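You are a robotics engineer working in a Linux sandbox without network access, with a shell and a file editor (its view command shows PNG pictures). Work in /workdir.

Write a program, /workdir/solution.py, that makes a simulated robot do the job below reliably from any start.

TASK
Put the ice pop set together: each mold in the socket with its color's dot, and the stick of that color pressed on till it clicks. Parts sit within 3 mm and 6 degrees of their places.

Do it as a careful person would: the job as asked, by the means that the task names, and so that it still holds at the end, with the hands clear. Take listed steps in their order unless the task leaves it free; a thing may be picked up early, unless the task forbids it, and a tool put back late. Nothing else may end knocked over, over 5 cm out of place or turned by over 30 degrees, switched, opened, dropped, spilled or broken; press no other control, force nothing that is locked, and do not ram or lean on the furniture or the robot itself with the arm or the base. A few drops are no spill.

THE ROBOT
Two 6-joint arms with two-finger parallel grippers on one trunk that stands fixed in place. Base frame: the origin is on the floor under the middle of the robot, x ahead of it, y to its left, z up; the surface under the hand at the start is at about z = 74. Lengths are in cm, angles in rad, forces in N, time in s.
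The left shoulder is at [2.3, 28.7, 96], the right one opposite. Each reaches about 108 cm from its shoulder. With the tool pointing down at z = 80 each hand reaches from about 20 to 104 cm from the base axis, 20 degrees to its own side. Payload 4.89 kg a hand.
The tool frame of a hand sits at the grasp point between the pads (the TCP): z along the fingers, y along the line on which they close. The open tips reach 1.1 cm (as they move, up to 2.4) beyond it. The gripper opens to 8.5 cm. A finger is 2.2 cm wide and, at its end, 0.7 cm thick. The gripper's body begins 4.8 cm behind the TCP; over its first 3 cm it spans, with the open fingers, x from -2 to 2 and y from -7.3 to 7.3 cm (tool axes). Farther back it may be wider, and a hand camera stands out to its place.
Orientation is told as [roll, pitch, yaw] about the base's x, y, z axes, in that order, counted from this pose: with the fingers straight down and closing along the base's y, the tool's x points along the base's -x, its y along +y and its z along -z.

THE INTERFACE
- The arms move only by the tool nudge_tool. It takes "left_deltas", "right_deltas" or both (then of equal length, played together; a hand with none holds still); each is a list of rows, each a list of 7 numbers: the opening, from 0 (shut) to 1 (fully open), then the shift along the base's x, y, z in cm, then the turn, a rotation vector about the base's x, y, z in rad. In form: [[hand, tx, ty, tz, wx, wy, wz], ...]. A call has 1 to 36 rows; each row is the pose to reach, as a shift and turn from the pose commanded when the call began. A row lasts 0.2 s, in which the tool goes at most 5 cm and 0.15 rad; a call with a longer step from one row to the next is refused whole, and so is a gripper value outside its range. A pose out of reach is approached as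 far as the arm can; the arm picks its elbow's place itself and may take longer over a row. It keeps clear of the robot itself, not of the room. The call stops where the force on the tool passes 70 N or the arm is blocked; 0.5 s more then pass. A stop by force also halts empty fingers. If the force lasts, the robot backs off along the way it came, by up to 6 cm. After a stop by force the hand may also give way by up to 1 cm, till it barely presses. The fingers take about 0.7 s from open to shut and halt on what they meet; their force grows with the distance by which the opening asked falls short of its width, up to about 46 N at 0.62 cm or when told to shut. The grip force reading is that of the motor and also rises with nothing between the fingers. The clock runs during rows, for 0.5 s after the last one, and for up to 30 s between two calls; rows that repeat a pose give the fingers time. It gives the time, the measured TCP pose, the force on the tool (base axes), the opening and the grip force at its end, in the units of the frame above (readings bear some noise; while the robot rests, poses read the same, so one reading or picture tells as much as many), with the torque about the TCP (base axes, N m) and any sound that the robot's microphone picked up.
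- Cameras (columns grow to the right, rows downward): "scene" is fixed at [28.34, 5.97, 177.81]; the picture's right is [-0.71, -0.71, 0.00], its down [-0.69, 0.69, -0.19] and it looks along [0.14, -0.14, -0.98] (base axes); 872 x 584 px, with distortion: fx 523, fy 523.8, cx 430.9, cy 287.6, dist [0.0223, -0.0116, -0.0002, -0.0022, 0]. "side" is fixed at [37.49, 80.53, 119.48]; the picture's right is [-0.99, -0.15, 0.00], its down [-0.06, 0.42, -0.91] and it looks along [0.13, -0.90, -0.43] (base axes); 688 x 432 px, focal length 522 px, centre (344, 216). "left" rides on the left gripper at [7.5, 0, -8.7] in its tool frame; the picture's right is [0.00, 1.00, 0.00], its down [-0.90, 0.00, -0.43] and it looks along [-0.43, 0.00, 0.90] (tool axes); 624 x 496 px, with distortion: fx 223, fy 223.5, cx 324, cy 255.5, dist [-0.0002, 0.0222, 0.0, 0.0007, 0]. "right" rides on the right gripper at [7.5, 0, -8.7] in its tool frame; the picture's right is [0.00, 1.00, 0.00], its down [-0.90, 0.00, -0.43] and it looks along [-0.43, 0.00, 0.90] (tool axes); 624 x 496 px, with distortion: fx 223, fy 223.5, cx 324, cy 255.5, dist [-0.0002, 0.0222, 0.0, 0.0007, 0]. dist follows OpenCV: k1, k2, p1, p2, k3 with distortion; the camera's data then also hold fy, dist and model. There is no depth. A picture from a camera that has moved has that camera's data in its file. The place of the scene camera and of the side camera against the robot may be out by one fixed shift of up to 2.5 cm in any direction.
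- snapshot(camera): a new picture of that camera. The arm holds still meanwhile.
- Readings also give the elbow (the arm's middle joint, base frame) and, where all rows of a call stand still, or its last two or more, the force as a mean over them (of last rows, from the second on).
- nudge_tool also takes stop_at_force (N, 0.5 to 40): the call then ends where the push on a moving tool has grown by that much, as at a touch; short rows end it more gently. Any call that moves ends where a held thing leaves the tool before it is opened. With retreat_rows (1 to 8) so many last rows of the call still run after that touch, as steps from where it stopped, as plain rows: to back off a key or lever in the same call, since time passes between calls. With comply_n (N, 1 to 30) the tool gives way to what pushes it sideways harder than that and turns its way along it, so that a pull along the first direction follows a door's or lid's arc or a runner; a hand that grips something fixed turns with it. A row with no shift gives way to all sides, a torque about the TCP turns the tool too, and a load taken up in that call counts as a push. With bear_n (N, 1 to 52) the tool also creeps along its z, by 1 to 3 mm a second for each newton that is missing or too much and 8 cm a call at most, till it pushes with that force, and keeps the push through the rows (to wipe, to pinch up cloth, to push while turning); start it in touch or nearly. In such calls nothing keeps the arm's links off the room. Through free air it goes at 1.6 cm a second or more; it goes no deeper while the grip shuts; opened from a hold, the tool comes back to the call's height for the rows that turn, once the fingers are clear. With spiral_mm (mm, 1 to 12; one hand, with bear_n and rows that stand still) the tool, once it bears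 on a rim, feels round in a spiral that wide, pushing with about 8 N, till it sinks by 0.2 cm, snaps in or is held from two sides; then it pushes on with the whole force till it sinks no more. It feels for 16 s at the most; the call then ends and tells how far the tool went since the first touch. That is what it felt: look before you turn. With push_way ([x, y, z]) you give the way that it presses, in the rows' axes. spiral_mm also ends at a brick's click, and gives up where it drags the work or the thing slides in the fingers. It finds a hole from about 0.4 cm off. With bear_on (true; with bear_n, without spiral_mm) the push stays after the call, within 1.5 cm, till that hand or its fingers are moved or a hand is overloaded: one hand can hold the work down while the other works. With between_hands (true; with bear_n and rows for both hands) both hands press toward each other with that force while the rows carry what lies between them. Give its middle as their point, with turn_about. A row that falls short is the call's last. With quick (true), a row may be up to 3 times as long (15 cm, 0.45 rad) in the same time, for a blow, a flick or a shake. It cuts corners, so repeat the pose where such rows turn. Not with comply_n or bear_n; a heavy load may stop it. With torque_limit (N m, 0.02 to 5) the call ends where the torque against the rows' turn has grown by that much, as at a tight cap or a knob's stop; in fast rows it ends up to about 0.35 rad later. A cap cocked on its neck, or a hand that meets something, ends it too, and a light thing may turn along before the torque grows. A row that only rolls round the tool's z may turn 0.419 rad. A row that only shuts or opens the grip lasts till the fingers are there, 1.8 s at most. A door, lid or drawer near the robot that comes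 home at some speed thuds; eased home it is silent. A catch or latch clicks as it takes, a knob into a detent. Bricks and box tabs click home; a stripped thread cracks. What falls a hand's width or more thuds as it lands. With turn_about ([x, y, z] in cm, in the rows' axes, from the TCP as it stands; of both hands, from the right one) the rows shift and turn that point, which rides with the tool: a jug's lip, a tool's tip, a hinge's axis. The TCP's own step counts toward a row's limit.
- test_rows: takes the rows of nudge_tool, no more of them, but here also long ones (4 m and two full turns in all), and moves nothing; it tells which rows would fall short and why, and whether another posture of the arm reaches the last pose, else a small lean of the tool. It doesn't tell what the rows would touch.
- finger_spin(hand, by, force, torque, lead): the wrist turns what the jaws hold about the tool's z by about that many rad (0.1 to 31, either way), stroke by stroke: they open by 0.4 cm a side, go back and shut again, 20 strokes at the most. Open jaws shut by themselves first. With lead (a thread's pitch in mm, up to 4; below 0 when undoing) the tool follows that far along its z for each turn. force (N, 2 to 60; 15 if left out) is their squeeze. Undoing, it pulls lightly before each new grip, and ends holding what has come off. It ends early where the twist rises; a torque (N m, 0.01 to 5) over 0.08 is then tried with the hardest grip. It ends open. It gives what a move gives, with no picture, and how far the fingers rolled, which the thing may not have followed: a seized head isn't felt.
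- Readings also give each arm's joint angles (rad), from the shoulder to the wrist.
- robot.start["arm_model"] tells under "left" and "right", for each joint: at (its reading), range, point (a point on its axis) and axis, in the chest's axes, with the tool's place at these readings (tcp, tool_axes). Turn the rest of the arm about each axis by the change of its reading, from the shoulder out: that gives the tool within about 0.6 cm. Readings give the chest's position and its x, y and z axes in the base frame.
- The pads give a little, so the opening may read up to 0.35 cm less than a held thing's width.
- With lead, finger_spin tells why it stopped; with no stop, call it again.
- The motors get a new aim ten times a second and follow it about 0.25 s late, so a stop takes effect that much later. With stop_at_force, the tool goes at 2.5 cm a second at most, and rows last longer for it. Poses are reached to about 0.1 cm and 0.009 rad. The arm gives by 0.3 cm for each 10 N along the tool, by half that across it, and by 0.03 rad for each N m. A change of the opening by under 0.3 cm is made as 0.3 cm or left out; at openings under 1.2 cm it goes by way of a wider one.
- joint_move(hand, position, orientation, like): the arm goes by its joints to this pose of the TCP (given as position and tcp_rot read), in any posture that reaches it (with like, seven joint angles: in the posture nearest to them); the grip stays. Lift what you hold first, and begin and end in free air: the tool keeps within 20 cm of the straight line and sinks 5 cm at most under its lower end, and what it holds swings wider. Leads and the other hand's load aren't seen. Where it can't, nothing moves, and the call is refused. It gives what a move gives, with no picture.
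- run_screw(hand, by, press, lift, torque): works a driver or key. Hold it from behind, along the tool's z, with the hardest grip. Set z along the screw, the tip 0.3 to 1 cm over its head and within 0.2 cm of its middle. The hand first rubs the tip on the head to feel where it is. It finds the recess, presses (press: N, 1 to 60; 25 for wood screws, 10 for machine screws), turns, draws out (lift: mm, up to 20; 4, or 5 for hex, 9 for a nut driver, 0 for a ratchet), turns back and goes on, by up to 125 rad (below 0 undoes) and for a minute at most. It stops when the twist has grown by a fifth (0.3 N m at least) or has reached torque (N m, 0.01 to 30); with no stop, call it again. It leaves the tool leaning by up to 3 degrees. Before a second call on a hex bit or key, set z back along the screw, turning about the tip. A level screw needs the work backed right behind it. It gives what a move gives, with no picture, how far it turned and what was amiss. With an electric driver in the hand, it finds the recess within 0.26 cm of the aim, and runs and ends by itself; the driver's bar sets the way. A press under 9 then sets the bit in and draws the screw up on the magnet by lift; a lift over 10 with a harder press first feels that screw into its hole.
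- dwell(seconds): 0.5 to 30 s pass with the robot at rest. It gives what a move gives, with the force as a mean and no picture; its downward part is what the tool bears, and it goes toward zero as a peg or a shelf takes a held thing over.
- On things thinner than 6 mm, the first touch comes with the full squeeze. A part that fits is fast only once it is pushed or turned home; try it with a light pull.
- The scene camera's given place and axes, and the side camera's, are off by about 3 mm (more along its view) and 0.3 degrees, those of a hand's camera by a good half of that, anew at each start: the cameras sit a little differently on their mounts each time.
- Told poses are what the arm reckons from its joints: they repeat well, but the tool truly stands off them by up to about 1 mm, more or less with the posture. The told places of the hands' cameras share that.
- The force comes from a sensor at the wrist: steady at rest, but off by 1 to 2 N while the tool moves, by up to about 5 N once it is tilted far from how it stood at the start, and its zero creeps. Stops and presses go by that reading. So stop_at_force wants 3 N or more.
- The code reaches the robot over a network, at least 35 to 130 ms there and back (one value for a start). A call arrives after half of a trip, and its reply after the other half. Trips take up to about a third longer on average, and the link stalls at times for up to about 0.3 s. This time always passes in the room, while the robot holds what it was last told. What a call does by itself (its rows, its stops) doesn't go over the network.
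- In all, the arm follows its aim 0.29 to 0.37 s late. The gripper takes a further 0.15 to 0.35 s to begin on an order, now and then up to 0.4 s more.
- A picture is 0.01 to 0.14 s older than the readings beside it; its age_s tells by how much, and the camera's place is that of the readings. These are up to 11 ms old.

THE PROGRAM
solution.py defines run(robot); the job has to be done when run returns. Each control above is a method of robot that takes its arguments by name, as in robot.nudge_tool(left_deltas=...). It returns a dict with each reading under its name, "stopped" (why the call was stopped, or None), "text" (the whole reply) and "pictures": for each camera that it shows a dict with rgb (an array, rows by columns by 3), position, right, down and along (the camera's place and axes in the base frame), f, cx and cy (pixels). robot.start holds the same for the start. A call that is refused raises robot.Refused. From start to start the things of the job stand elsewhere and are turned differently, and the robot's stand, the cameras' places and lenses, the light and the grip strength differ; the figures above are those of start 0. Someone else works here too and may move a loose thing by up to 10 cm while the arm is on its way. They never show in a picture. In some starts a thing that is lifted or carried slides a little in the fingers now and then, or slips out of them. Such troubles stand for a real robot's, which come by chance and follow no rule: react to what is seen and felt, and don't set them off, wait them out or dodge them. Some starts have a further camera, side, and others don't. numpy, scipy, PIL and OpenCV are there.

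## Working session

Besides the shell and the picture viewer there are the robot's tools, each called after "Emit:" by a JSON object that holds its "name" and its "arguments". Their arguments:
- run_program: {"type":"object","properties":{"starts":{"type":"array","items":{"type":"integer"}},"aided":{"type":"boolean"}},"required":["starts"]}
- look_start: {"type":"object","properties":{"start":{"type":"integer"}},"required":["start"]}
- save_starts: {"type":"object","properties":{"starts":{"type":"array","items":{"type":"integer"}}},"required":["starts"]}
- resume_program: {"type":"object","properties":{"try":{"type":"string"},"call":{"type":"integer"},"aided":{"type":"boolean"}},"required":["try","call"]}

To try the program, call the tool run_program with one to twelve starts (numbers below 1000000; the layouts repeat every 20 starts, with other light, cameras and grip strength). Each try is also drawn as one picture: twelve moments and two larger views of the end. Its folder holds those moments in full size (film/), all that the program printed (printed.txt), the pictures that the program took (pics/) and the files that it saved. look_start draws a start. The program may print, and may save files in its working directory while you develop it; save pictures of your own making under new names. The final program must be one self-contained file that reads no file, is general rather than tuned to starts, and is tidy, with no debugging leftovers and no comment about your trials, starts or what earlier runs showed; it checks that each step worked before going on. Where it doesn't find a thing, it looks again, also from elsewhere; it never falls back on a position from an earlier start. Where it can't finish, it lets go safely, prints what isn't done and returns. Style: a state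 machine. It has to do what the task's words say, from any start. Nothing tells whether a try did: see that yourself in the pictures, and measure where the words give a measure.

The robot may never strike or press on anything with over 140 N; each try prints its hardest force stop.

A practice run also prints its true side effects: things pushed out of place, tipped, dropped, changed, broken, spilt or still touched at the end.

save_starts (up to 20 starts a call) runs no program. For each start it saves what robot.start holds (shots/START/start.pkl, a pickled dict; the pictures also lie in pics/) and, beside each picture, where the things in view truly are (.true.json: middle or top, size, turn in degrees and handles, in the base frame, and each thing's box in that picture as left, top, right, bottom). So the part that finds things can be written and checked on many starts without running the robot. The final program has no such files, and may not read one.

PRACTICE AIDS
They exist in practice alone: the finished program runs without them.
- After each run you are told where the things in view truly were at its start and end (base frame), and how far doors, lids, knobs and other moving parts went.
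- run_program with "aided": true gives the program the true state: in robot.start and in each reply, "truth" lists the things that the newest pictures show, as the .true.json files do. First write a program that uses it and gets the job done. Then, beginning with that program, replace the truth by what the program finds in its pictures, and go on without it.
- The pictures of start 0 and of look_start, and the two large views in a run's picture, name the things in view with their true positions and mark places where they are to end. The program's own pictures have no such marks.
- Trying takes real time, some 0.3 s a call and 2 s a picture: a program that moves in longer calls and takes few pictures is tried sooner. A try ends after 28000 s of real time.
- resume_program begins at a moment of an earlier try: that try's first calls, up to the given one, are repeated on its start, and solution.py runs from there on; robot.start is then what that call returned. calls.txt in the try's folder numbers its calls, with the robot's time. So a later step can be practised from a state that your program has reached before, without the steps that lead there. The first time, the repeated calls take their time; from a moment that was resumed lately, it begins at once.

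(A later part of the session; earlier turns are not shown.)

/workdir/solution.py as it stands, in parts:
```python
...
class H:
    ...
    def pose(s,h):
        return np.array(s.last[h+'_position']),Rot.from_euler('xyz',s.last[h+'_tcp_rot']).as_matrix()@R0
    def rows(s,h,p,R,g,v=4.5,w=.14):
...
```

```bash
cd /workdir; df -h . | tail -1; mkdir -p src; cat > src/a_geometry.py <<'EOF'
"""Puts the ice pop set together with two arms and their hand cameras.

Every mold is taken by its rim and stood in the socket beside its dot. A lying stick is taken by
its blade, handed to the other hand, which holds its handle from above, and pressed on its mold
until it clicks. Lengths are in cm, angles in rad; a pose is a 4 x 4 matrix in the base frame.
"""
import enum
import itertools
from dataclasses import dataclass

import cv2
import numpy as np
from scipy.ndimage import map_coordinates
from scipy.optimize import least_squares
from scipy.spatial import ConvexHull
from scipy.spatial.transform import Rotation

TABLE = 74.0
COLOURS = ("red", "green", "yellow", "blue")

PLATE_HALF = (12.8, 4.2)
PLATE_TOP = 0.8
SOCKET_PITCH = 6.24
SOCKET_Y = 0.8
SOCKET_TOP = 3.6
SOCKET_INNER = 1.73
SOCKET_OUTER = 2.15
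DOT_Y = -2.92
DOT_RADIUS = 0.93
MOLD_HEIGHT = 8.5
BLADE_LENGTH = 6.0
LEAFLET_HALF = 21.0
LEAFLET_TOP = (15.0, 26.5)

X, Y, Z = np.eye(3)
FINGERS_DOWN = np.diag([-1.0, 1.0, -1.0])


class Trouble(Exception):
    """A step did not work out as it should."""


# ---------------------------------------------------------------------------------- geometry

def unit(vector):
    return vector / np.linalg.norm(vector)


def turn(vector):
    return cv2.Rodrigues(np.asarray(vector, float))[0]


def turn_vector(axes):
    return Rotation.from_matrix(axes).as_rotvec()


def angle_between(a, b):
    return np.arccos(np.clip(unit(a) @ unit(b), -1, 1))


def pose_of(position, axes=np.eye(3)):
    pose = np.eye(4)
    pose[:3, :3], pose[:3, 3] = axes, position
    return pose


def axes_of(z, y):
    """The frame with this z axis and a y axis as near to y as can be."""
    z = unit(z)
    y = unit(y - z * (y @ z))
    return np.column_stack([np.cross(y, z), y, z])


def on_table(x, y, yaw):
    return pose_of([x, y, TABLE], turn(yaw * Z))


def placed(pose, points):
    return np.asarray(points) @ pose[:3, :3].T + pose[:3, 3]


def shifted(pose, shift):
    return pose_of(pose[:3, 3] + shift, pose[:3, :3])


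def backed(pose, distance):
    return shifted(pose, -distance * pose[:3, 2])


def at_height(pose, height):
    return shifted(pose, (height - pose[2, 3]) * Z)


def nudged(pose, step):
    """The pose shifted by step[:3] and turned about its own origin by step[3:]."""
    return pose_of(pose[:3, 3] + step[:3], turn(step[3:6]) @ pose[:3, :3])


def step_between(start, end):
    return np.r_[end[:3, 3] - start[:3, 3], turn_vector(end[:3, :3] @ start[:3, :3].T)]


def distance_between(a, b):
    return np.linalg.norm(a[:3, 3] - b[:3, 3])


def circle(radius, z, centre=(0.0, 0.0), count=40):
    a = np.linspace(0, 2 * np.pi, count, endpoint=False)
    return np.c_[centre[0] + radius * np.cos(a), centre[1] + radius * np.sin(a), np.full(count, z)]


def cone(low_radius, low, high_radius, high, centre=(0.0, 0.0)):
    return np.r_[circle(low_radius, low, centre), circle(high_radius, high, centre)]


def corners(low, high):
    return np.array(list(itertools.product(*zip(low, high))), float)


def bar(width, thickness, low, high, bevel):
    """The vertices of a box along z with bevelled edges."""
    a = np.array([-width / 2, -thickness / 2, low])
    b = np.array([width / 2, thickness / 2, high])
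    return np.vstack([corners(a + bevel * (1 - axis), b - bevel * (1 - axis)) for axis in (X, Y, Z)])


def surface_points(pieces, spacing):
    points = []
    for piece in pieces:
        for a, b, c in piece[ConvexHull(piece).simplices]:
            count = int(max(np.linalg.norm([b - a, c - a, c - b], axis=1)) / spacing * 1.5) + 2
            u, v = np.meshgrid(*[np.linspace(0, 1, count)] * 2)
            inside = u + v <= 1.0001
            points.append(a + np.outer(u[inside], b - a) + np.outer(v[inside], c - a))
    points = np.vstack(points)
    return points[np.unique(np.round(points / spacing), axis=0, return_index=True)[1]]


# ------------------------------------------------------------------------------------ things

class Shape:
    """A union of convex pieces, with the attitudes in which it is likely to be found."""

    def __init__(self, pieces, spacing, attitudes=(), round_about_z=False):
        self.pieces = pieces
        self.vertices = np.vstack(pieces)
        self.middle = (self.vertices.min(axis=0) + self.vertices.max(axis=0)) / 2
        self.surface = surface_points(pieces, spacing)
        self.round_about_z = round_about_z
        self.attitudes = [turn(yaw * Z) @ turn(np.radians(tilt) * Y) @ turn(np.radians(roll) * Z)
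                          for tilt, roll, yaws in attitudes
                          for yaw in np.linspace(0, 2 * np.pi, yaws, endpoint=False)]

    def at(self, pose):
        return [placed(pose, piece) for piece in self.pieces]

    def lowest(self, pose):
        return (self.vertices @ pose[2, :3]).min() + pose[2, 3]

    def resting(self, x, y, axes):
        """The pose with these axes that touches the table, its middle above (x, y)."""
        pose = pose_of(np.array([x, y, 0.0]) - axes @ self.middle, axes)
        return shifted(pose, (TABLE - self.lowest(pose)) * Z)


def slot_x(slot):
    return (slot - 1.5) * SOCKET_PITCH


# A mold's origin is the middle of its foot. A stick's is the underside of its disc, with z toward
# the handle and y across the flat faces. The leaflet's is the middle of its lower front edge.
MOLD = Shape([cone(1.56, 0, 1.61, 2.9), cone(1.61, 2.9, 2.05, MOLD_HEIGHT)], 0.5,
             [(0, 0, 1), (180, 0, 1), (87, 0, 24), (55, 0, 12)], round_about_z=True)
STICK = Shape([bar(2.1, 1.17, 0, 4.58, 0.25), cone(2.34, 0, 2.34, 0.35), cone(1.57, -0.6, 1.57, 0),
               bar(1.06, 0.36, -BLADE_LENGTH, 0, 0.04)], 0.35,
              [(106, 0, 24), (112, 90, 24), (73, 0, 24), (70, 90, 24), (0, 0, 10), (35, 0, 12),
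               (145, 0, 12)])
BLOCK = Shape([corners((-11.5, -2.6, 0), (11.5, 2.6, 6))], 0.5, [(0, 0, 30)])
STAND = Shape([corners((-PLATE_HALF[0], -PLATE_HALF[1], 0), (*PLATE_HALF, PLATE_TOP))]
              + [cone(SOCKET_OUTER, PLATE_TOP, SOCKET_OUTER, SOCKET_TOP, (slot_x(slot), SOCKET_Y))
                 for slot in range(4)], 0.6)
LEAFLET = Shape([np.array([[x, y, z] for x, z in ((0, 0), LEAFLET_TOP, (LEAFLET_TOP[0], 0))
                           for y in (-LEAFLET_HALF, LEAFLET_HALF)], float)], 1.2)


@dataclass(eq=False)
class Thing:
    name: str
    shape: Shape
    colour: str = None
    pose: np.ndarray = None
    fitted: bool = False
    tries: int = 0
EOF
cat > src/b_robot.py <<'EOF'


# ------------------------------------------------------------------------------------- robot

FULL_OPENING = 8.5
LINK_RADIUS = 6.5


def tip_reach(width):
    """How far the finger tips stand beyond the TCP at this opening."""
    return min(2.45, np.sqrt(5.7 ** 2 - (width / 2 - 0.5) ** 2) - 3.2)


def gripper_boxes(width, shut_to=None):
    """The hand as boxes (low corner, high corner) in the tool frame, for its side y > 0.

    With shut_to they cover all that the fingers sweep on their way to that opening.
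    """
    half, tip = width / 2, tip_reach(width)
    inner, end = (half, tip) if shut_to is None else (-1.0, tip_reach(shut_to))
    return np.array([[(-1.1, inner, tip - 1.6), (1.1, half + 0.85, end)],
                     [(-1.1, inner, tip - 3.6), (1.1, half + 1.3, end - 1.6)],
                     [(-1.5, inner, tip - 4.6), (1.5, half + 2.2, end - 3.6)],
                     [(-2.0, inner, tip - 6.0), (2.0, half + 3.1, end - 4.6)],
                     [(-2.0, -1.0, -10.0), (2.0, max(6.3, half + 3.1), end - 6.0)],
                     [(-3.9, -1.0, -19.0), (3.9, 4.3, -7.0)],
                     [(3.0, -1.0, -13.0), (10.5, 2.2, -7.3)]])


def box_pieces(boxes):
    return [corners(low, high) * (1, side, 1) for low, high in boxes for side in (1, -1)]


def box_distance(boxes, tool, points):
    """The least signed distance from the points to the boxes, which are mirrored in y."""
    local = (points - tool[:3, 3]) @ tool[:3, :3]
    local = local[np.linalg.norm(local + 6 * Z, axis=1) < 20]
    if not len(local):
        return np.inf
    local[:, 1] = np.abs(local[:, 1])
    gap = np.maximum(boxes[:, None, 0] - local, local - boxes[:, None, 1])
    return (np.linalg.norm(np.maximum(gap, 0), axis=2) + np.minimum(gap.max(axis=2), 0)).min()


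class Arm:
    """Closed-form kinematics of one arm with its elbow up.

    A posture is (heading, shoulder, elbow, wrist pitch, wrist swing, wrist roll).
    """

    def __init__(self, model, chest, side):
        point, axis = np.array(model["point"]) + chest, np.array(model["axis"])
        upper = point[3] - point[1]
        self.side = side
        self.base = np.r_[point[0, :2], point[1, 2]]
        self.upper = np.linalg.norm(upper - axis[1] * (upper @ axis[1]))
        self.fore = np.linalg.norm(point[4] - point[3])
        self.offset = -((point[5] - point[0]) @ axis[1])
        self.wrist = np.linalg.norm(point[6] - point[5])
        self.tool = np.linalg.norm(np.array(model["tcp"]) + chest - point[6])
        self.range = np.array(model["range"])[[1, 3, 4, 6]]

    def posture(self, pose):
        """The posture that reaches the pose, or None."""
        centre = pose[:3, 3] - self.tool * pose[:3, 2] - self.base
        radius = np.hypot(*centre[:2])
        if radius < abs(self.offset) + 6:
            return None
        heading = np.arctan2(centre[1], centre[0]) + np.arcsin(self.offset / radius)
        m = turn(-heading * Z) @ pose[:3, :3] @ FINGERS_DOWN
        pitch, swing, roll = np.arctan2(m[0, 2], m[2, 2]), -np.arcsin(m[1, 2]), np.arctan2(m[1, 0], m[1, 1])
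        ahead = np.sqrt(radius ** 2 - self.offset ** 2) - self.wrist * np.cos(pitch)
        above = centre[2] + self.wrist * np.sin(pitch)
        bend = (ahead ** 2 + above ** 2 - self.upper ** 2 - self.fore ** 2) / (2 * self.upper * self.fore)
        if abs(bend) >= 1:
            return None
        elbow = np.arccos(bend)
        shoulder = np.arctan2(ahead, above) - np.arctan2(self.fore * np.sin(elbow), self.upper + self.fore * bend)
        return np.array([heading, shoulder, elbow, pitch, swing, roll])

    def margin(self, pose):
        """How far the arm at this pose is from its joint limits and singular postures."""
        posture = self.posture(pose)
        if posture is None:
            return -1.0
        _, shoulder, elbow, pitch, swing, roll = posture
        joints = np.array([shoulder, elbow, shoulder + elbow - pitch, roll])
        return min((joints - self.range[:, 0]).min(), (self.range[:, 1] - joints).min(), 1.35 - abs(swing))

    @staticmethod
    def tool_axes(posture):
        heading, _, _, pitch, swing, roll = posture
        return turn(heading * Z) @ turn(pitch * Y) @ turn(swing * X) @ turn(roll * Z) @ FINGERS_DOWN

    def links(self, pose):
        """Centres of balls of LINK_RADIUS that cover the forearm and the wrist."""
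        centre = pose[:3, 3] - self.tool * pose[:3, 2]
        posture = self.posture(pose)
        if posture is None:
            return centre[None]
        heading, shoulder, _, pitch, _, _ = posture
        frame = turn(heading * Z)
        elbow = self.base + frame @ (self.upper * turn(shoulder * Y) @ Z)
        inner = centre - self.wrist * frame @ turn(pitch * Y) @ X
        outer = inner + self.offset * frame @ Y
        return np.vstack([np.linspace(elbow, outer, 8), np.linspace(outer, inner, 3)[1:],
                          np.linspace(inner, centre, 3)[1:], centre + 5 * pose[:3, 2]])


class Hand:
    """One arm with its gripper: its newest readings and its motions."""

    def __init__(self, robot, name, hands):
        self.robot, self.name, self.hands = robot, name, hands
        self.side = 1 if name == "left" else -1
        self.arm = Arm(robot.start["arm_model"][name], np.array(robot.start["chest position"]), self.side)
        self.read(robot.start)
        self.aim = self.pose
        self.opening = FULL_OPENING
        self.mount = np.eye(4)
        self.part = None
        self.part_in_tool = None
        self.clicked = False

    @property
    def other(self):
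        return next(hand for hand in self.hands if hand is not self)

    @property
    def grips(self):
        return self.width > self.opening + 0.12 and self.squeeze > 4

    def read(self, reply):
        axes = Rotation.from_euler("xyz", reply[self.name + "_tcp_rot"]).as_matrix() @ FINGERS_DOWN
        self.pose = pose_of(reply[self.name + "_position"], axes)
        self.force = np.array(reply[self.name + "_force"])
        self.width = reply[self.name + "_grip_width"]
        self.squeeze = reply[self.name + "_gripper_force"]

    def hold(self, part, part_in_tool):
        self.part, self.part_in_tool = part, part_in_tool

    def part_pose(self):
        return self.pose @ self.part_in_tool

    def tool_for(self, part_pose):
        """The tool pose that brings the held part to this pose."""
        return part_pose @ np.linalg.inv(self.part_in_tool)

    def send(self, poses, loaded=False, **options):
        """Plays the poses as one call and tells why it was stopped, if it was."""
        rows = [[self.opening / FULL_OPENING, *step_between(self.aim, pose).tolist()] for pose in poses]
        try:
            reply = self.robot.nudge_tool(**{self.name + "_deltas": rows}, **options)
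        except self.robot.Refused as refusal:
            raise Trouble(f"the {self.name} hand's move was refused: {refusal}") from None
        for hand in self.hands:
            hand.read(reply)
        heard = str(reply.get("heard", "")).lower()
        self.clicked |= "snap" in heard or "click" in heard
        if reply["stopped"]:
            self.aim = self.pose
        elif loaded:
            self.aim = poses[-1]
        else:
            self.aim = nudged(poses[-1], 0.3 * step_between(poses[-1], self.pose))
        if self.part is not None:
            self.part.pose = self.part_pose()
        return reply["stopped"]

    def follow(self, poses):
        """Moves through free air; raises Trouble if the hand does not get there or loses its part."""
        for first in range(0, len(poses), 21):
            stopped = self.send(poses[first:first + 21])
            if self.part is not None and not self.grips:
                raise Trouble(f"the {self.part.name} slipped out of the {self.name} hand")
            if stopped:
                raise Trouble(f"the {self.name} hand was stopped: {stopped}")
        if distance_between(self.pose, poses[-1]) > 1:
            raise Trouble(f"the {self.name} hand fell short of its aim")

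    def line(self, target, stride):
        step = step_between(self.aim, target)
        count = int(max(np.linalg.norm(step[:3]) / stride, np.linalg.norm(step[3:]) / 0.13)) + 1
        return [nudged(self.aim, step * k / count) for k in range(1, count + 1)]

    def slide(self, target, stride=3.0):
        self.follow(self.line(target, stride))

    def feel(self, target, force):
        """Moves straight to the target, or until it touches; tells whether it touched."""
        return bool(self.send(self.line(target, 0.5)[:36], stop_at_force=force))

    def swing(self, start, target):
        """Poses along the straight line, turning the way that the joints allow."""
        first, last = self.arm.posture(start), self.arm.posture(target)
        if first is None or last is None:
            return None
        count = int(distance_between(start, target) / 4.2) + 1
        while True:
            poses = [pose_of(start[:3, 3] + share * (target - start)[:3, 3],
                             self.arm.tool_axes(first + share * (last - first)))
                     for share in np.linspace(0, 1, count + 1)]
            most = max(np.linalg.norm(step_between(a, b)[3:]) for a, b in zip(poses, poses[1:]))
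            if most < 0.135:
                return poses[1:]
            count = int(count * most / 0.135) + 1

    def set_opening(self, width):
        self.opening = float(np.clip(width, 0, FULL_OPENING))
        self.send([self.aim])

    def release(self, width):
        self.hold(None, None)
        self.set_opening(width)
EOF
cat > src/c_vision.py <<'EOF'


# ------------------------------------------------------------------------------------ vision

def outline(points):
    return points[cv2.convexHull(points.astype(np.float32), returnPoints=False)[:, 0]]


def paint(mask, polygons, corner=(0, 0)):
    for polygon in polygons:
        cv2.fillConvexPoly(mask, np.round((polygon - corner) * 16).astype(np.int32), 1, shift=4)
    return mask


def grown(mask, pixels):
    kernel = cv2.getStructuringElement(cv2.MORPH_ELLIPSE, (2 * pixels + 1, 2 * pixels + 1))
    return cv2.dilate(mask.astype(np.uint8), kernel) > 0


def sample(image, pixels, outside):
    """The image's values at the pixels nearest to these."""
    index = np.round(pixels).astype(int)
    x, y = index[..., 0], index[..., 1]
    inside = (x >= 0) & (y >= 0) & (x < image.shape[1]) & (y < image.shape[0])
    return np.where(inside, image[y * inside, x * inside], outside)


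def profiles(image, pixels, normals, offsets):
    along = pixels[:, None] + offsets[None, :, None] * normals[:, None]
    return map_coordinates(image, [along[..., 1], along[..., 0]], order=1, mode="nearest")


def outline_distance(pixels, polygons):
    """The signed distance of each pixel from a union of convex polygons."""
    distances = []
    for polygon in polygons:
        side = np.roll(polygon, -1, axis=0) - polygon
        normal = side[:, ::-1] * (1, -1) / (np.linalg.norm(side, axis=1)[:, None] + 1e-9)
        distances.append((pixels @ normal.T - (normal * polygon).sum(axis=1)).max(axis=1))
    return np.min(distances, axis=0)


def softened(residuals, scale):
    """Residuals whose squares grow only slowly beyond the scale."""
    return np.sign(residuals) * scale * np.sqrt(np.log1p((residuals / scale) ** 2))


class View:
    """A hand camera's picture, freed of distortion and colour cast, with its geometry."""

    def __init__(self, picture, hand):
        self.hand = hand
        self.focus = np.array([picture["f"], picture.get("fy", picture["f"])])
        self.centre = np.array([picture["cx"], picture["cy"]]) - 0.5
        self.told = pose_of(picture["position"], axes_of(np.array(picture["along"]), np.array(picture["down"])))
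        self.camera = self.told @ hand.mount

        height, width = picture["rgb"].shape[:2]
        lens = np.array([[self.focus[0], 0, self.centre[0]], [0, self.focus[1], self.centre[1]], [0, 0, 1]])
        distortion = np.array(picture.get("dist", np.zeros(5)), float)
        u, v = cv2.initUndistortRectifyMap(lens, distortion, None, lens, (width, height), cv2.CV_32FC1)
        image = cv2.remap(picture["rgb"], u, v, cv2.INTER_CUBIC).astype(np.float32) / 255
        image = cv2.GaussianBlur(image, (0, 0), 0.6)
        self.blind = (u < 3) | (v < 3) | (u > width - 4) | (v > height - 4)
        self.blind |= self.covered(self.robot_pieces(), 2)

        _, saturation, value = cv2.split(cv2.cvtColor(image, cv2.COLOR_RGB2HSV))
        grey = (saturation < 0.22) & (value > 0.2) & ~self.blind
        white = np.median(image[grey], axis=0) if grey.any() else np.full(3, 0.5)
        image *= (0.5 / white).astype(np.float32)
        hue, saturation, value = cv2.split(cv2.cvtColor(image, cv2.COLOR_RGB2HSV))
        self.light = image.mean(axis=2)
        self.chroma = saturation * value
        vivid = (saturation > 0.36) & (self.chroma > 0.05)
        golden = hue + 25 * (saturation - 0.75) > 39.5
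        self.masks = {"red": vivid & ((hue < 16) | (hue > 340)),
                      "green": vivid & (hue > 95) & (hue < 150),
                      "blue": vivid & (hue > 209) & (hue < 245),
                      "yellow": vivid & golden & (hue > 28) & (hue < 66),
                      "wood": vivid & ~golden & (hue > 20)}
        self.plain = ~vivid & (value > 0.17) & ~self.blind
        self.wall = (saturation > 0.11) & (hue > 70) & (hue < 150) & ~vivid
        self.edge_cache = {}

    def robot_pieces(self):
        own, other = self.hand, self.hand.other
        pieces = [placed(own.pose, piece) for piece in box_pieces(gripper_boxes(own.width)[:-1])]
        pieces += [placed(other.pose, piece) for piece in box_pieces(gripper_boxes(other.width))]
        ball = LINK_RADIUS * np.r_[np.eye(3), -np.eye(3), corners(-np.ones(3), np.ones(3)) * 0.6]
        for centre in np.r_[own.arm.links(own.pose)[:8], other.arm.links(other.pose)]:
            if self.depth(centre) > LINK_RADIUS:
                pieces.append(centre + ball)
        return pieces

    def depth(self, points):
        return (points - self.camera[:3, 3]) @ self.camera[:3, 2]

    def project(self, points, camera=None):
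        camera = self.camera if camera is None else camera
        local = (points - camera[:3, 3]) @ camera[:3, :3]
        return local[..., :2] / np.maximum(local[..., 2:], 0.3) * self.focus + self.centre

    def ground(self, pixel, height):
        """The point at this height that the pixel shows; far away if there is none."""
        ray = self.camera[:3, :3] @ np.r_[(pixel - self.centre) / self.focus, 1]
        return self.camera[:3, 3] + ray * (height - self.camera[2, 3]) / min(ray[2], -1e-3)

    def polygons(self, pieces):
        return [outline(self.project(piece)) for piece in pieces if self.depth(piece).max() > 1]

    def covered(self, pieces, margin=0):
        mask = paint(np.zeros(self.blind.shape, np.uint8), self.polygons(pieces))
        return grown(mask, margin) if margin else mask > 0

    def blobs(self, mask):
        """The connected regions of a mask, as arrays of pixels."""
        count, labels, stats, _ = cv2.connectedComponentsWithStats(mask.astype(np.uint8))
        for label in range(1, count):
            left, top, width, height, area = stats[label]
            if area >= 8:
                rows, columns = np.nonzero(labels[top:top + height, left:left + width] == label)
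                yield np.c_[columns + left, rows + top].astype(float)

    def edges(self, colour):
        """Subpixel points on the outlines of a colour, and the pixels just outside of them."""
        if colour not in self.edge_cache:
            points, beyond = [np.zeros((0, 2))], [np.zeros((0, 2))]
            offsets = np.arange(-2.5, 2.6, 0.25)
            mask = self.masks[colour].astype(np.uint8)
            for contour in cv2.findContours(mask, cv2.RETR_EXTERNAL, cv2.CHAIN_APPROX_NONE)[0]:
                if len(contour) < 14:
                    continue
                pixels = contour[:, 0].astype(float)
                tangent = np.roll(pixels, -2, axis=0) - np.roll(pixels, 2, axis=0)
                normals = tangent[:, ::-1] * (-1, 1) / (np.linalg.norm(tangent, axis=1)[:, None] + 1e-9)
                fall = -np.gradient(profiles(self.chroma, pixels, normals, offsets), axis=1)
                weight = np.maximum(fall, 0) ** 3 + 1e-15
                edge = pixels + (weight @ offsets / weight.sum(axis=1))[:, None] * normals
                clean = sample(self.plain, pixels + 3 * normals, False)
                points.append(np.where(clean[:, None], edge, pixels))
                beyond.append(pixels + 3 * normals)
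            self.edge_cache[colour] = np.vstack(points), np.vstack(beyond)
        return self.edge_cache[colour]

    def match(self, points, inward, image, hidden, reach):
        """Finds the edge near each point at which the image falls, seen from its inward side.

        Gives which points were visible, which were found, the places found and the normals.
        """
        pixels = self.project(points)
        tangent = self.project(points + 0.05 * np.cross(inward[0], inward[1])) - pixels
        normals = tangent[:, ::-1] * (1, -1) / (np.linalg.norm(tangent, axis=1)[:, None] + 1e-9)
        normals *= -np.sign(((self.project(points + 0.05 * inward[0]) - pixels) * normals).sum(axis=1))[:, None]
        visible = self.depth(points) > 2
        for side in (-2, 2):
            visible &= ~sample(hidden, pixels + side * normals, True)
        offsets = np.arange(-reach - 1, reach + 1.1, 0.5)
        values = profiles(image, pixels, normals, offsets)
        fall = np.maximum(values[:, :-4] - values[:, 4:], 0)
        offsets = offsets[2:-2]
        peak = offsets[(fall * np.exp(-(offsets / reach) ** 2)).argmax(axis=1)]
        weight = fall ** 4 * (np.abs(offsets - peak[:, None]) <= 1.5) + 1e-15
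        found = visible & (weight.max(axis=1) > 0.035 ** 4)
        return visible, found, pixels + (weight @ offsets / weight.sum(axis=1))[:, None] * normals, normals


class Evidence:
    """What one view says about one coloured thing, given all else that is known."""

    def __init__(self, view, thing, others, twins):
        self.view, self.thing = view, thing
        self.others = others
        self.explained = view.covered(twins, 3)
        self.mask = view.masks[thing.colour]

    def hidden(self, pose):
        """Where the robot or a known thing may stand in front of the thing."""
        view = self.view
        far = view.depth(placed(pose, self.thing.shape.vertices)).max()
        return view.blind | view.covered([piece for piece in self.others if view.depth(piece).min() < far], 1)

    def edge_points(self, pose, gate):
        """Outline points near the thing at this pose, and which of them surely are its own edge."""
        view, shape = self.view, self.thing.shape
        points, beyond = view.edges(self.thing.colour)
        if not len(points) or view.depth(placed(pose, shape.vertices)).min() < 2:
            return points[:0], np.zeros(0, bool)
        pixels_per_cm = view.focus[0] / view.depth(placed(pose, shape.middle))
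        near = outline_distance(points, view.polygons(shape.at(pose))) < max(2.5, gate * pixels_per_cm)
        near &= ~sample(self.explained, points, True)
        near &= np.arange(len(points)) % (1 + near.sum() // 350) == 0
        return points[near], sample(view.plain & ~self.hidden(pose), beyond[near], False)

    def tally(self, pose):
        """Pixel counts for the thing at this pose: as expected, bare, and of its colour beside it."""
        view = self.view
        if view.depth(placed(pose, self.thing.shape.vertices)).min() < 2:
            return np.zeros(3)
        drawn = view.covered(self.thing.shape.at(pose))
        own = self.mask & ~self.explained
        bare = drawn & view.plain & ~self.hidden(pose) & ~grown(self.mask, 1)
        _, labels = cv2.connectedComponents(own.astype(np.uint8))
        beside = np.isin(labels, np.unique(labels[own & drawn])) & own & ~grown(drawn, 1)
        return np.array([(drawn & own).sum(), bare.sum(), beside.sum()], float)


def misfit(evidence, pose):
    """The share of pixels that speak against the thing being at this pose."""
    shown, bare, beside = sum(item.tally(pose) for item in evidence)
    return (bare + beside) / (shown + bare + beside) if shown > 20 else 1.0


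def fit_outline(evidence, pose, prior, gates=(1.2, 0.3)):
    """The pose at which the thing's outline best matches the views; prior(pose) adds residuals."""
    shape = evidence[0].thing.shape
    for gate in gates:
        data = [(item.view, *item.edge_points(pose, gate)) for item in evidence]
        data = [item for item in data if len(item[1]) > 8]
        if not data:
            break

        def residuals(step, start=pose, data=data, scale=0.5 + 2 * gate):
            moved = nudged(start, step)
            pieces = shape.at(moved)
            rows = [0.5 * step, softened(2 * prior(moved), 6)]
            for view, points, clean in data:
                gap = outline_distance(points, [outline(view.project(piece)) for piece in pieces])
                rows.append(softened(np.where(clean, gap, np.maximum(gap - 0.5, 0)), scale))
            return np.concatenate(rows)

        result = least_squares(residuals, np.zeros(6), x_scale=[1, 1, 1, 0.2, 0.2, 0.2], ftol=1e-3, max_nfev=20)
        pose = nudged(pose, result.x)
    return pose


def resting_prior(shape):
    """Loose things touch the table; a block, and a mold that nearly stands, stand level."""
    def prior(pose):
        lean = pose[:2, 2] * (shape is BLOCK or (shape is MOLD and abs(pose[2, 2]) > 0.95))
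        return np.r_[(shape.lowest(pose) - TABLE) / 0.08, lean / 0.01]
    return prior


def nearness_prior(expected, shift, angle):
    return lambda pose: step_between(expected, pose) / np.repeat([shift, angle], 3)


def guesses(view, blob, shape):
    """The few resting poses whose outlines are most like the blob."""
    middle = blob.mean(axis=0)
    size = int(np.abs(blob - middle).max() * 2.6) + 12
    corner = np.round(middle - size / 2)
    seen = np.zeros((size, size), bool)
    seen[tuple((blob - corner).astype(int).T[::-1])] = True
    scored = []
    for axes in shape.attitudes:
        height = placed(shape.resting(0, 0, axes), shape.middle)[2]
        polygons = view.polygons(shape.at(shape.resting(*view.ground(middle, height)[:2], axes)))
        moments = cv2.moments(paint(np.zeros((size, size), np.uint8), polygons, corner))
        if moments["m00"]:
            offset = middle - corner - np.array([moments["m10"], moments["m01"]]) / moments["m00"]
            drawn = paint(np.zeros((size, size), np.uint8), polygons, corner - offset) > 0
            scored.append(((drawn & seen).sum() / (drawn | seen).sum(),
                           shape.resting(*view.ground(middle + offset, height)[:2], axes)))
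    return sorted(scored, key=lambda item: -item[0])[:4]


# Edge features are (points, inward directions, normals of their planes), in the thing's frame.

def line_features(start, end, inward, normal, count):
    points = np.linspace(start, end, count + 2)[1:-1]
    return np.array([points, np.tile(inward, (count, 1)), np.tile(normal, (count, 1))], float)


def ring_features(radius, z, centre, sense, count):
    points = circle(radius, z, centre, count)
    return np.array([points, sense * circle(1, 0, count=count), np.tile(Z, (count, 1))])


def stand_features(view, pose, hidden):
    """The plate's outline, the socket rims and the dots, each with its image and what hides it."""
    eye = placed(np.linalg.inv(pose), view.camera[:3, 3])
    sides = []
    for out, along, (reach, half) in ((X, Y, PLATE_HALF), (Y, X, PLATE_HALF[::-1])):
        for sign in (1, -1):
            middle = sign * reach * out + (0.1 if sign * eye @ out > reach + 1 else PLATE_TOP) * Z
            sides.append(line_features(middle - half * along, middle + half * along, -sign * out, Z, int(3.5 * half)))
    rims = [ring_features(SOCKET_INNER, SOCKET_TOP, (slot_x(slot), SOCKET_Y), 1, 28) for slot in range(4)]
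    dots = [ring_features(DOT_RADIUS, PLATE_TOP, (slot_x(slot), DOT_Y), -1, 20) for slot in range(4)]
    behind_sockets = hidden | view.covered(STAND.at(pose)[1:], 1)
    coloured = grown(~view.plain, 1)
    return [(np.hstack(sides), view.light, behind_sockets | coloured),
            (np.hstack(rims), view.light, hidden | coloured),
            (np.hstack(dots), view.chroma, behind_sockets)]


def leaflet_outline():
    top = np.array([LEAFLET_TOP[0], 0, LEAFLET_TOP[1]])
    up, half = unit(top), LEAFLET_HALF * Y
    normal = np.cross(Y, up)
    return np.hstack([line_features(-half, half, up, normal, 24),
                      line_features(top - half, top + half, -up, normal, 12),
                      line_features(half, top + half, -Y, normal, 14),
                      line_features(-half, top - half, Y, normal, 14)])


def leaflet_features(view, pose, hidden):
    return [(leaflet_outline(), view.light, hidden)]


def track(features, pose, views, hidden, reaches, calibrate=False):
    """Fits a level thing's edges to the views.

    Gives its pose, how many edge points were met, how many were visible, and, with calibrate,
    the correction of the camera's place on its mount.
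    """
    mount = np.eye(4)
    for reach in reaches:
        data, visible_count = [], 0
        for view, mask in zip(views, hidden):
            for (points, *directions), image, covered in features(view, pose, mask):
                directions = np.array(directions) @ pose[:3, :3].T
                visible, found, pixels, normals = view.match(placed(pose, points), directions, image, covered, reach)
                data.append((view, points[found], pixels[found], normals[found]))
                visible_count += visible.sum()

        def unpack(x, start=pose):
            return nudged(start, np.r_[x[:3], 0, 0, x[3]]), nudged(np.eye(4), x[4:]) if calibrate else np.eye(4)

        def gaps(x, data=data, unpack=unpack):
            moved, change = unpack(x)
            return np.concatenate([((view.project(placed(moved, points), view.camera @ change) - pixels)
                                    * normals).sum(axis=1) for view, points, pixels, normals in data])

        def residuals(x, gaps=gaps, unpack=unpack, scale=0.2 * reach):
            moved, change = unpack(x)
            error = step_between(np.eye(4), mount @ change) / np.repeat([0.2, 0.004], 3)
            return np.r_[softened(gaps(x), scale), x[:4], (moved[2, 3] - TABLE) / 0.04, error]

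        x = least_squares(residuals, np.zeros(10 if calibrate else 4), x_scale="jac", ftol=1e-4, max_nfev=15).x
        met = int((np.abs(gaps(x)) < 1.2).sum())
        pose, change = unpack(x)
        mount = mount @ change
        for view in views:
            view.camera = view.camera @ change
    return pose, met, visible_count, mount
EOF
cat > mk.sh <<'EOF'
#!/bin/bash
# mk.sh [extra dev files...]
cd /workdir; cat src/[a-f]_*.py > core.py; cat core.py "$@" > solution.py
EOF
chmod +x mk.sh; ./mk.sh; cat > t1.py <<'EOF'
import pickle,numpy as np,cv2
from core import *
L=pickle.load(open('runs/005_start0/log.pkl','rb'))
class R: start=pickle.load(open('shots/0/start.pkl','rb'))
hands=[]; hands+= [Hand(R,n,hands) for n in('left','right')]
ims=[]
for i in (1,8,11,12,15,18):
    n,c,r,last=L[i]
    for h in hands: h.read(last)
    h=hands[c=='right']; print(h.arm.posture(h.pose).round(3),last[c+'_joint angles'],h.arm.margin(h.pose))
    v=View(r['pictures'][c],h)
    im=cv2.cvtColor(np.clip(v.light**.6*255,0,255).astype(np.uint8),cv2.COLOR_GRAY2BGR)
    for k,col in dict(red=(0,0,255),green=(0,255,0),blue=(255,0,0),yellow=(0,255,255),wood=(0,100,180)).items(): im[v.masks[k]]=col
    im[v.wall]=im[v.wall]*(.7,1,.7)
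    for p in v.polygons(v.robot_pieces()): cv2.polylines(im,[p.astype(np.int32)],True,(255,0,255),1)
    ims.append(im)
cv2.imwrite('v/a.png',np.vstack([np.hstack(ims[:3]),np.hstack(ims[3:])]))
EOF
python3 t1.py
```

```text
/dev/vda        252G  1.7G   80G   3% /
[-2.490e-01  1.570e-01  2.238e+00  2.000e-03 -0.000e+00  2.490e-01] [0.25, 0.075, 0.0, 2.005, 2.079, 1.571, 0.25] 0.6248063951101122
[ 0.501  0.627  2.222  0.    -0.    -1.698] [0.501, 0.424, 0.0, 2.093, 2.517, 1.571, 1.698] 0.6407789845472269
[-0.199  0.219  2.402 -0.256 -0.897  1.892] [0.002, -0.019, 0.0, 2.297, 2.279, 0.648, 1.574] 0.4527490926326324
[ 0.358  0.56   2.289 -0.436  0.852 -2.128] [0.183, 0.267, 0.0, 2.302, 2.806, 0.663, 1.873] 0.498085849991445
[-0.301  0.424  2.344 -0.372 -0.868  2.043] [0.119, 0.141, 0.0, 2.309, 2.604, 0.656, 1.763] 0.4817099872543382
[ 0.219  0.3    2.4   -0.282  0.901 -1.927] [0.024, 0.037, 0.0, 2.318, 2.386, 0.639, 1.611] 0.4490119394915232
```

View /workdir/v/a.png

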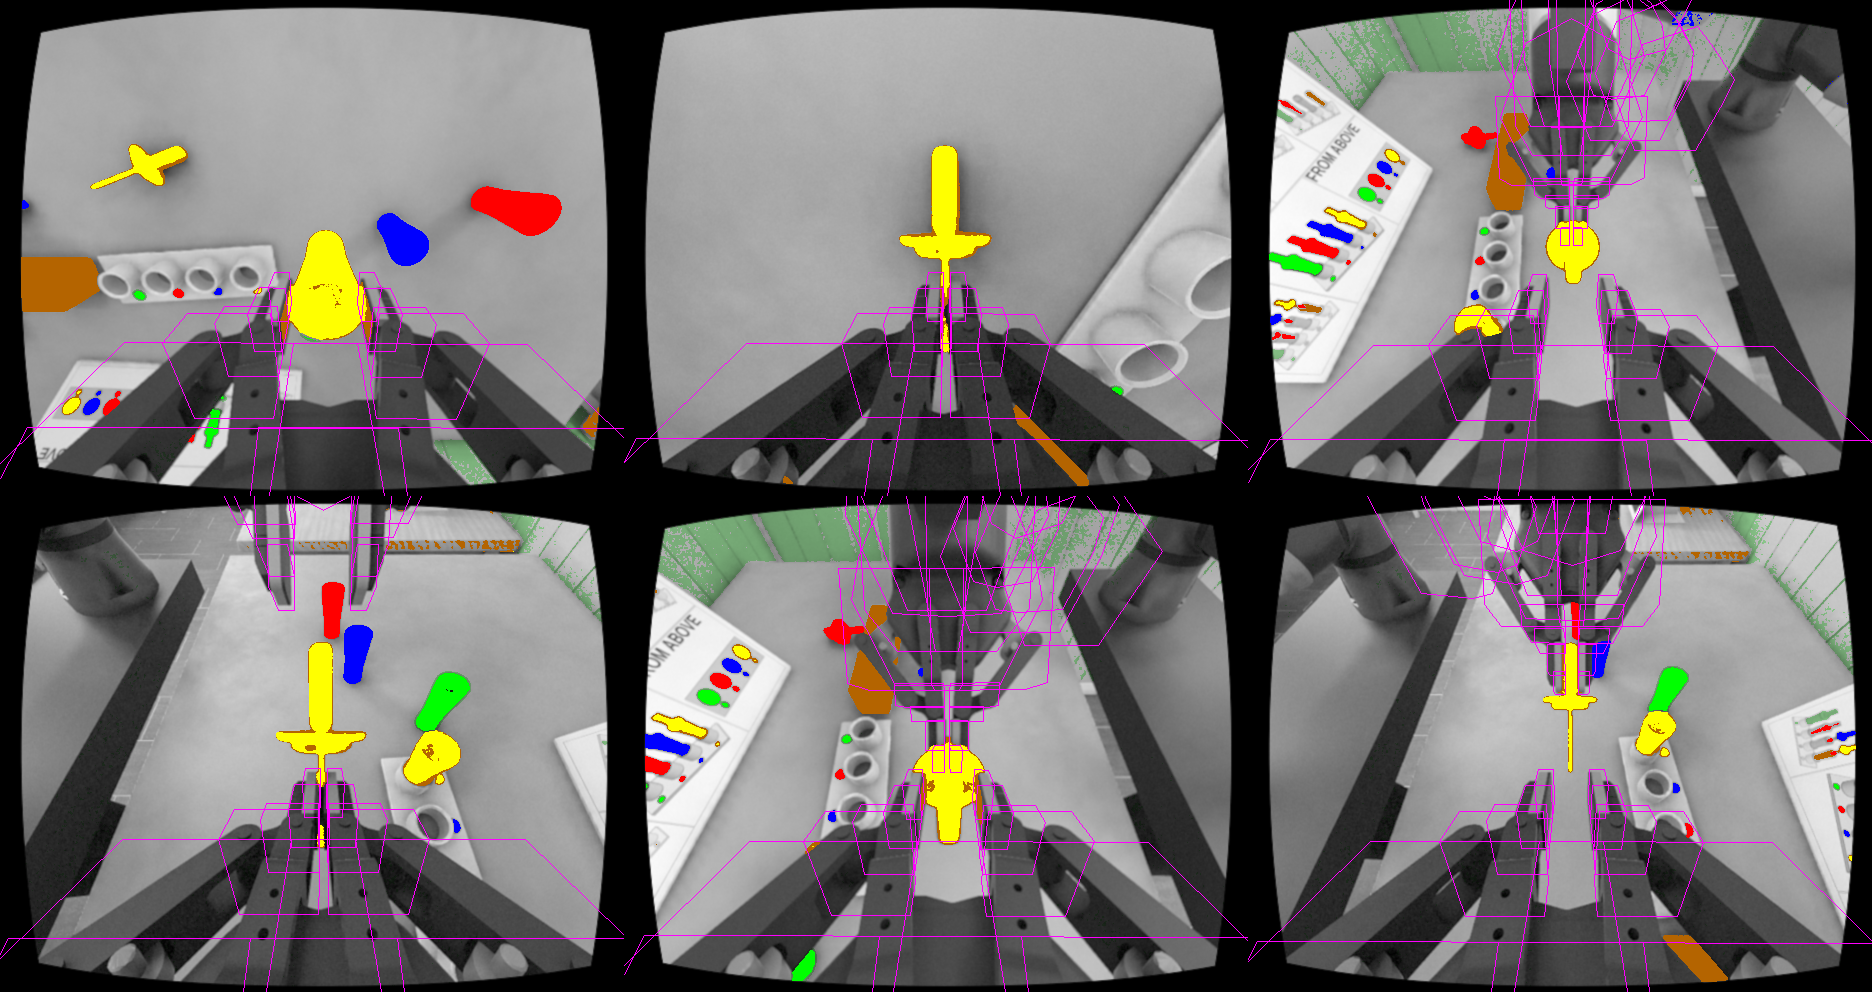

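```bash
cd /workdir; python3 - <<'EOF'
def sub(f,a,b):
    s=open(f).read(); assert s.count(a)==1,(f,a,s.count(a)); open(f,'w').write(s.replace(a,b))
f='src/b_robot.py'
sub(f,'''        self.wrist = np.linalg.norm(point[6] - point[5])
        self.tool = np.linalg.norm(np.array(model["tcp"]) + chest - point[6])
''','''        self.wrist = abs((point[6] - point[5]) @ axis[5])
        self.tool = abs((np.array(model["tcp"]) + chest - point[5]) @ axis[6])
''')
sub(f,'''                     [(-2.0, -1.0, -10.0), (2.0, max(6.3, half + 3.1), end - 6.0)],
''','''                     [(-2.0, inner, tip - 7.3), (2.0, half * 0.6 + 4.8, end - 6.0)],
                     [(-2.0, -1.0, -10.0), (2.0, 7.2, -4.8)],
''')
sub(f,"[(-3.9, -1.0, -19.0), (3.9, 4.3, -7.0)]","[(-3.9, -1.0, -19.0), (3.9, 4.3, -6.5)]")
sub(f,'''        self.side = side
        self.base''','''        self.base''')
sub(f,"def __init__(self, model, chest, side):","def __init__(self, model, chest):")
sub(f,'''np.array(robot.start["chest position"]), self.side)''','''np.array(robot.start["chest position"]))''')
f='src/c_vision.py'
sub(f,'''        golden = hue + 25 * (saturation - 0.75) > 39.5
''','''        warm = vivid & (hue > 20) & (hue < 66)
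        golden = warm & (hue + 25 * (saturation - 0.75) > 39.5)
        wood = grown(~grown(~warm | golden, 2), 3) & warm
''')
sub(f,'''                      "yellow": vivid & golden & (hue > 28) & (hue < 66),
                      "wood": vivid & ~golden & (hue > 20)}
''','''                      "yellow": golden | (warm & ~wood & grown(golden, 3)),
                      "wood": wood & ~golden}
''')
sub(f,'''        self.wall = (saturation > 0.11) & (hue > 70) & (hue < 150) & ~vivid
''','''        self.wall = self.plain & (cv2.blur(image[..., 1] / (self.light + 0.02), (5, 5)) > 1.005)
''')
s=open(f).read()
a=s.index('class Evidence:'); b=s.index('def misfit(')
s=s[:a]+'''class Evidence:
    """What one view says about one coloured thing, given all else that is known.

    screens may stand in front of it, twins have its colour, and clutter has specks of its colour.
    """

    def __init__(self, view, thing, screens, twins, clutter):
        self.view, self.thing = view, thing
        self.screens = [(view.depth(piece).min(), piece) for piece in screens]
        self.explained = view.covered(twins, 3) | view.blind
        self.clutter = view.covered(clutter, 2)
        self.own = view.masks[thing.colour] & ~self.explained
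        self.bare = view.plain & ~grown(view.masks[thing.colour], 1)
        self.stray = self.own & ~self.clutter
        count, self.labels = cv2.connectedComponents(self.own.astype(np.uint8))
        self.stray_area = np.bincount(self.labels[self.stray], minlength=count)

    def in_front(self, pose):
        """Outlines of what may hide the thing, or None if the thing is not before the camera."""
        depths = self.view.depth(placed(pose, self.thing.shape.vertices))
        if depths.min() < 2:
            return None
        return self.view.polygons([piece for depth, piece in self.screens if depth < depths.max()])

    def edge_points(self, pose, gate):
        """Outline points near the thing at this pose, and which of them surely are its own edge."""
        view, shape = self.view, self.thing.shape
        points, beyond = view.edges(self.thing.colour)
        screens = self.in_front(pose)
        if not len(points) or screens is None:
            return points[:0], np.zeros(0, bool)
        pixels_per_cm = view.focus[0] / view.depth(placed(pose, shape.middle))
        near = outline_distance(points, view.polygons(shape.at(pose))) < max(2.5, gate * pixels_per_cm)
        near &= ~sample(self.explained, points, True)
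        near &= np.arange(len(points)) % (1 + near.sum() // 350) == 0
        hidden = grown(paint(np.zeros(view.blind.shape, np.uint8), screens), 1)
        return points[near], sample(view.plain & ~hidden, beyond[near], False)

    def tally(self, pose):
        """Pixel counts for the thing at this pose: as expected, bare, and of its colour beside it."""
        screens = self.in_front(pose)
        if screens is None:
            return np.zeros(3)
        polygons = self.view.polygons(self.thing.shape.at(pose))
        pixels, size = np.vstack(polygons), self.own.shape[::-1]
        low = np.clip(pixels.min(axis=0) - 3, 0, size).astype(int)
        high = np.clip(pixels.max(axis=0) + 4, 0, size).astype(int)
        if (high <= low).any():
            return np.zeros(3)
        window = np.s_[low[1]:high[1], low[0]:high[0]]
        drawn, hidden = (paint(np.zeros((high - low)[::-1], np.uint8), item, low) > 0 for item in (polygons, screens))
        shown = drawn & self.own[window]
        touched = np.unique(self.labels[window][shown])
        covered = grown(drawn, 1) & self.stray[window] & np.isin(self.labels[window], touched)
        return np.array([shown.sum(), (drawn & self.bare[window] & ~hidden).sum(),
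                         self.stray_area[touched].sum() - covered.sum()], float)

    def blobs(self):
        """The regions of the thing's colour that nothing else accounts for."""
        return [blob for blob in self.view.blobs(self.own) if sample(self.clutter, blob, True).mean() < 0.85]


'''+s[b:]
s=s.replace('''def guesses(view, blob, shape):
    """The few resting poses whose outlines are most like the blob."""''','''def guesses(view, blob, shape, lift):
    """The few poses, lift above the table, whose outlines are most like the blob."""''')
s=s.replace('''        height = placed(shape.resting(0, 0, axes), shape.middle)[2]
        polygons = view.polygons(shape.at(shape.resting(*view.ground(middle, height)[:2], axes)))
''','''        centred = shifted(shape.resting(0, 0, axes), lift * Z)
        height = placed(centred, shape.middle)[2]
        polygons = view.polygons(shape.at(shifted(centred, view.ground(middle, height) - height * Z)))
''')
s=s.replace('''                           shape.resting(*view.ground(middle + offset, height)[:2], axes)))
    return sorted(scored, key=lambda item: -item[0])[:4]''','''                           shifted(centred, view.ground(middle + offset, height) - height * Z)))
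    return [pose for likeness, pose in sorted(scored, key=lambda item: -item[0])[:4] if likeness > 0.3]''')
open(f,'w').write(s)
f='src/a_geometry.py'
sub(f,'''BLOCK = Shape(''','''POP = Shape([piece - MOLD_HEIGHT * Z for piece in MOLD.pieces] + STICK.pieces[:2], 0.5)
BLOCK = Shape(''')
sub(f,'''# the handle and y across the flat faces. The leaflet's is the middle of its lower front edge.''','''# the handle and y across the flat faces; a pop is a stick with its mold on. The leaflet's origin
# is the middle of its lower front edge.''')
EOF
cat > src/d_world.py <<'EOF'


# ------------------------------------------------------------------------------------- world

GOOD_FIT = 0.12
FAIR_FIT = 0.25


class World:
    """Where everything stands, as far as the pictures have shown."""

    def __init__(self):
        self.stand = Thing("stand", STAND)
        self.leaflet = Thing("leaflet", LEAFLET)
        self.block = Thing("drying block", BLOCK, "wood")
        self.molds = {colour: Thing(colour + " mold", MOLD, colour) for colour in COLOURS}
        self.sticks = {colour: Thing(colour + " stick", STICK, colour) for colour in COLOURS}
        self.parts = [*self.molds.values(), *self.sticks.values()]
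        self.slots = {}
        self.right_wall, self.back_wall = -np.inf, np.inf

    def known(self, without=()):
        return [thing for thing in (self.stand, self.leaflet, self.block, *self.parts)
                if thing.pose is not None and thing not in without]

    def cloud(self, without=()):
        return np.vstack([np.zeros((1, 3))] + [placed(thing.pose, thing.shape.surface) for thing in self.known(without)])

    def socket(self, slot):
        return self.stand.pose @ pose_of([slot_x(slot), SOCKET_Y, PLATE_TOP])

    def goal(self, part):
        """The pose in which the part is to end."""
        seat = self.socket(self.slots[part.colour])
        if part.shape is MOLD:
            return seat
        return pose_of(placed(self.molds[part.colour].pose, MOLD_HEIGHT * Z), seat[:3, :3])

    def on_the_table(self, point):
        return 15 < point[0] < min(self.back_wall, 115) and max(self.right_wall, -85) < point[1] < 85

    def wall_distance(self, points):
        return min(points[:, 1].min() - self.right_wall, self.back_wall - points[:, 0].max())

    # Coloured things

    def evidence(self, thing, views, without=()):
        screens, clutter = [], []
        twins = [piece for other in self.known((thing, *without)) if other.colour == thing.colour
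                 for piece in other.shape.at(other.pose)]
        if self.stand.pose is not None:
            screens = STAND.at(self.stand.pose)[1:]
            slots = [slot for colour, slot in self.slots.items() if colour == thing.colour] if self.slots else range(4)
            twins += [placed(self.stand.pose, circle(DOT_RADIUS, PLATE_TOP, (slot_x(slot), DOT_Y))) for slot in slots]
        for other in (self.leaflet, self.block):
            if other.pose is not None and other is not thing and (other is self.leaflet or thing.colour == "yellow"):
                clutter += other.shape.at(other.pose)
        return [Evidence(view, thing, screens, twins, clutter) for view in views]

    def perches(self, thing):
        """Poses off the table in which a part may sit: a mold in a socket, a stick on a mold."""
        if thing.shape is MOLD and self.stand.pose is not None:
            return [self.socket(slot) for slot in range(4)]
        if thing.shape is STICK:
            return [mold.pose @ pose_of(MOLD_HEIGHT * Z, turn(yaw * Z)) for mold in self.molds.values()
                    if mold.pose is not None and mold.pose[2, 2] > 0.95 for yaw in np.arange(4) * np.pi / 4]
        return []

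    def locate(self, thing, views):
        """Searches the views for the thing, in any place and attitude; tells whether it was found."""
        evidence, shape = self.evidence(thing, views), thing.shape
        blobs = []
        for item in evidence:
            for blob in item.blobs():
                point = item.view.ground(blob.mean(axis=0), TABLE + 3)
                area = len(blob) * (item.view.depth(point) / item.view.focus[0]) ** 2
                if self.on_the_table(point) and area > (40 if shape is BLOCK else 4):
                    blobs.append((item.view, blob))
        best, least = None, FAIR_FIT
        for lift in (0, 3, 6):
            poses = [pose for view, blob in blobs for pose in guesses(view, blob, shape, lift)]
            poses = sorted(poses + self.perches(thing), key=lambda pose: misfit(evidence, pose))[:5]
            for pose in poses + [thing.pose] * (thing.pose is not None):
                if misfit(evidence, pose) < 0.7:
                    pose = fit_outline(evidence, pose, resting_prior(shape))
                    error = misfit(evidence, pose) + 0.01 * min(2, abs(shape.lowest(pose) - TABLE))
                    if error < least and shape.lowest(pose) > TABLE - 0.8:
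                        best, least = pose, error
            if least < GOOD_FIT / 2 or shape is BLOCK:
                break
        thing.pose = best
        return best is not None

    def refine(self, thing, views, prior=None, without=()):
        """Fits the thing anew near where it is believed to be; tells whether it is still there."""
        evidence = self.evidence(thing, views, without)
        pose = fit_outline(evidence, thing.pose, prior or resting_prior(thing.shape))
        if max(misfit([item], pose) for item in evidence) > GOOD_FIT:
            return False
        thing.pose = pose
        return True

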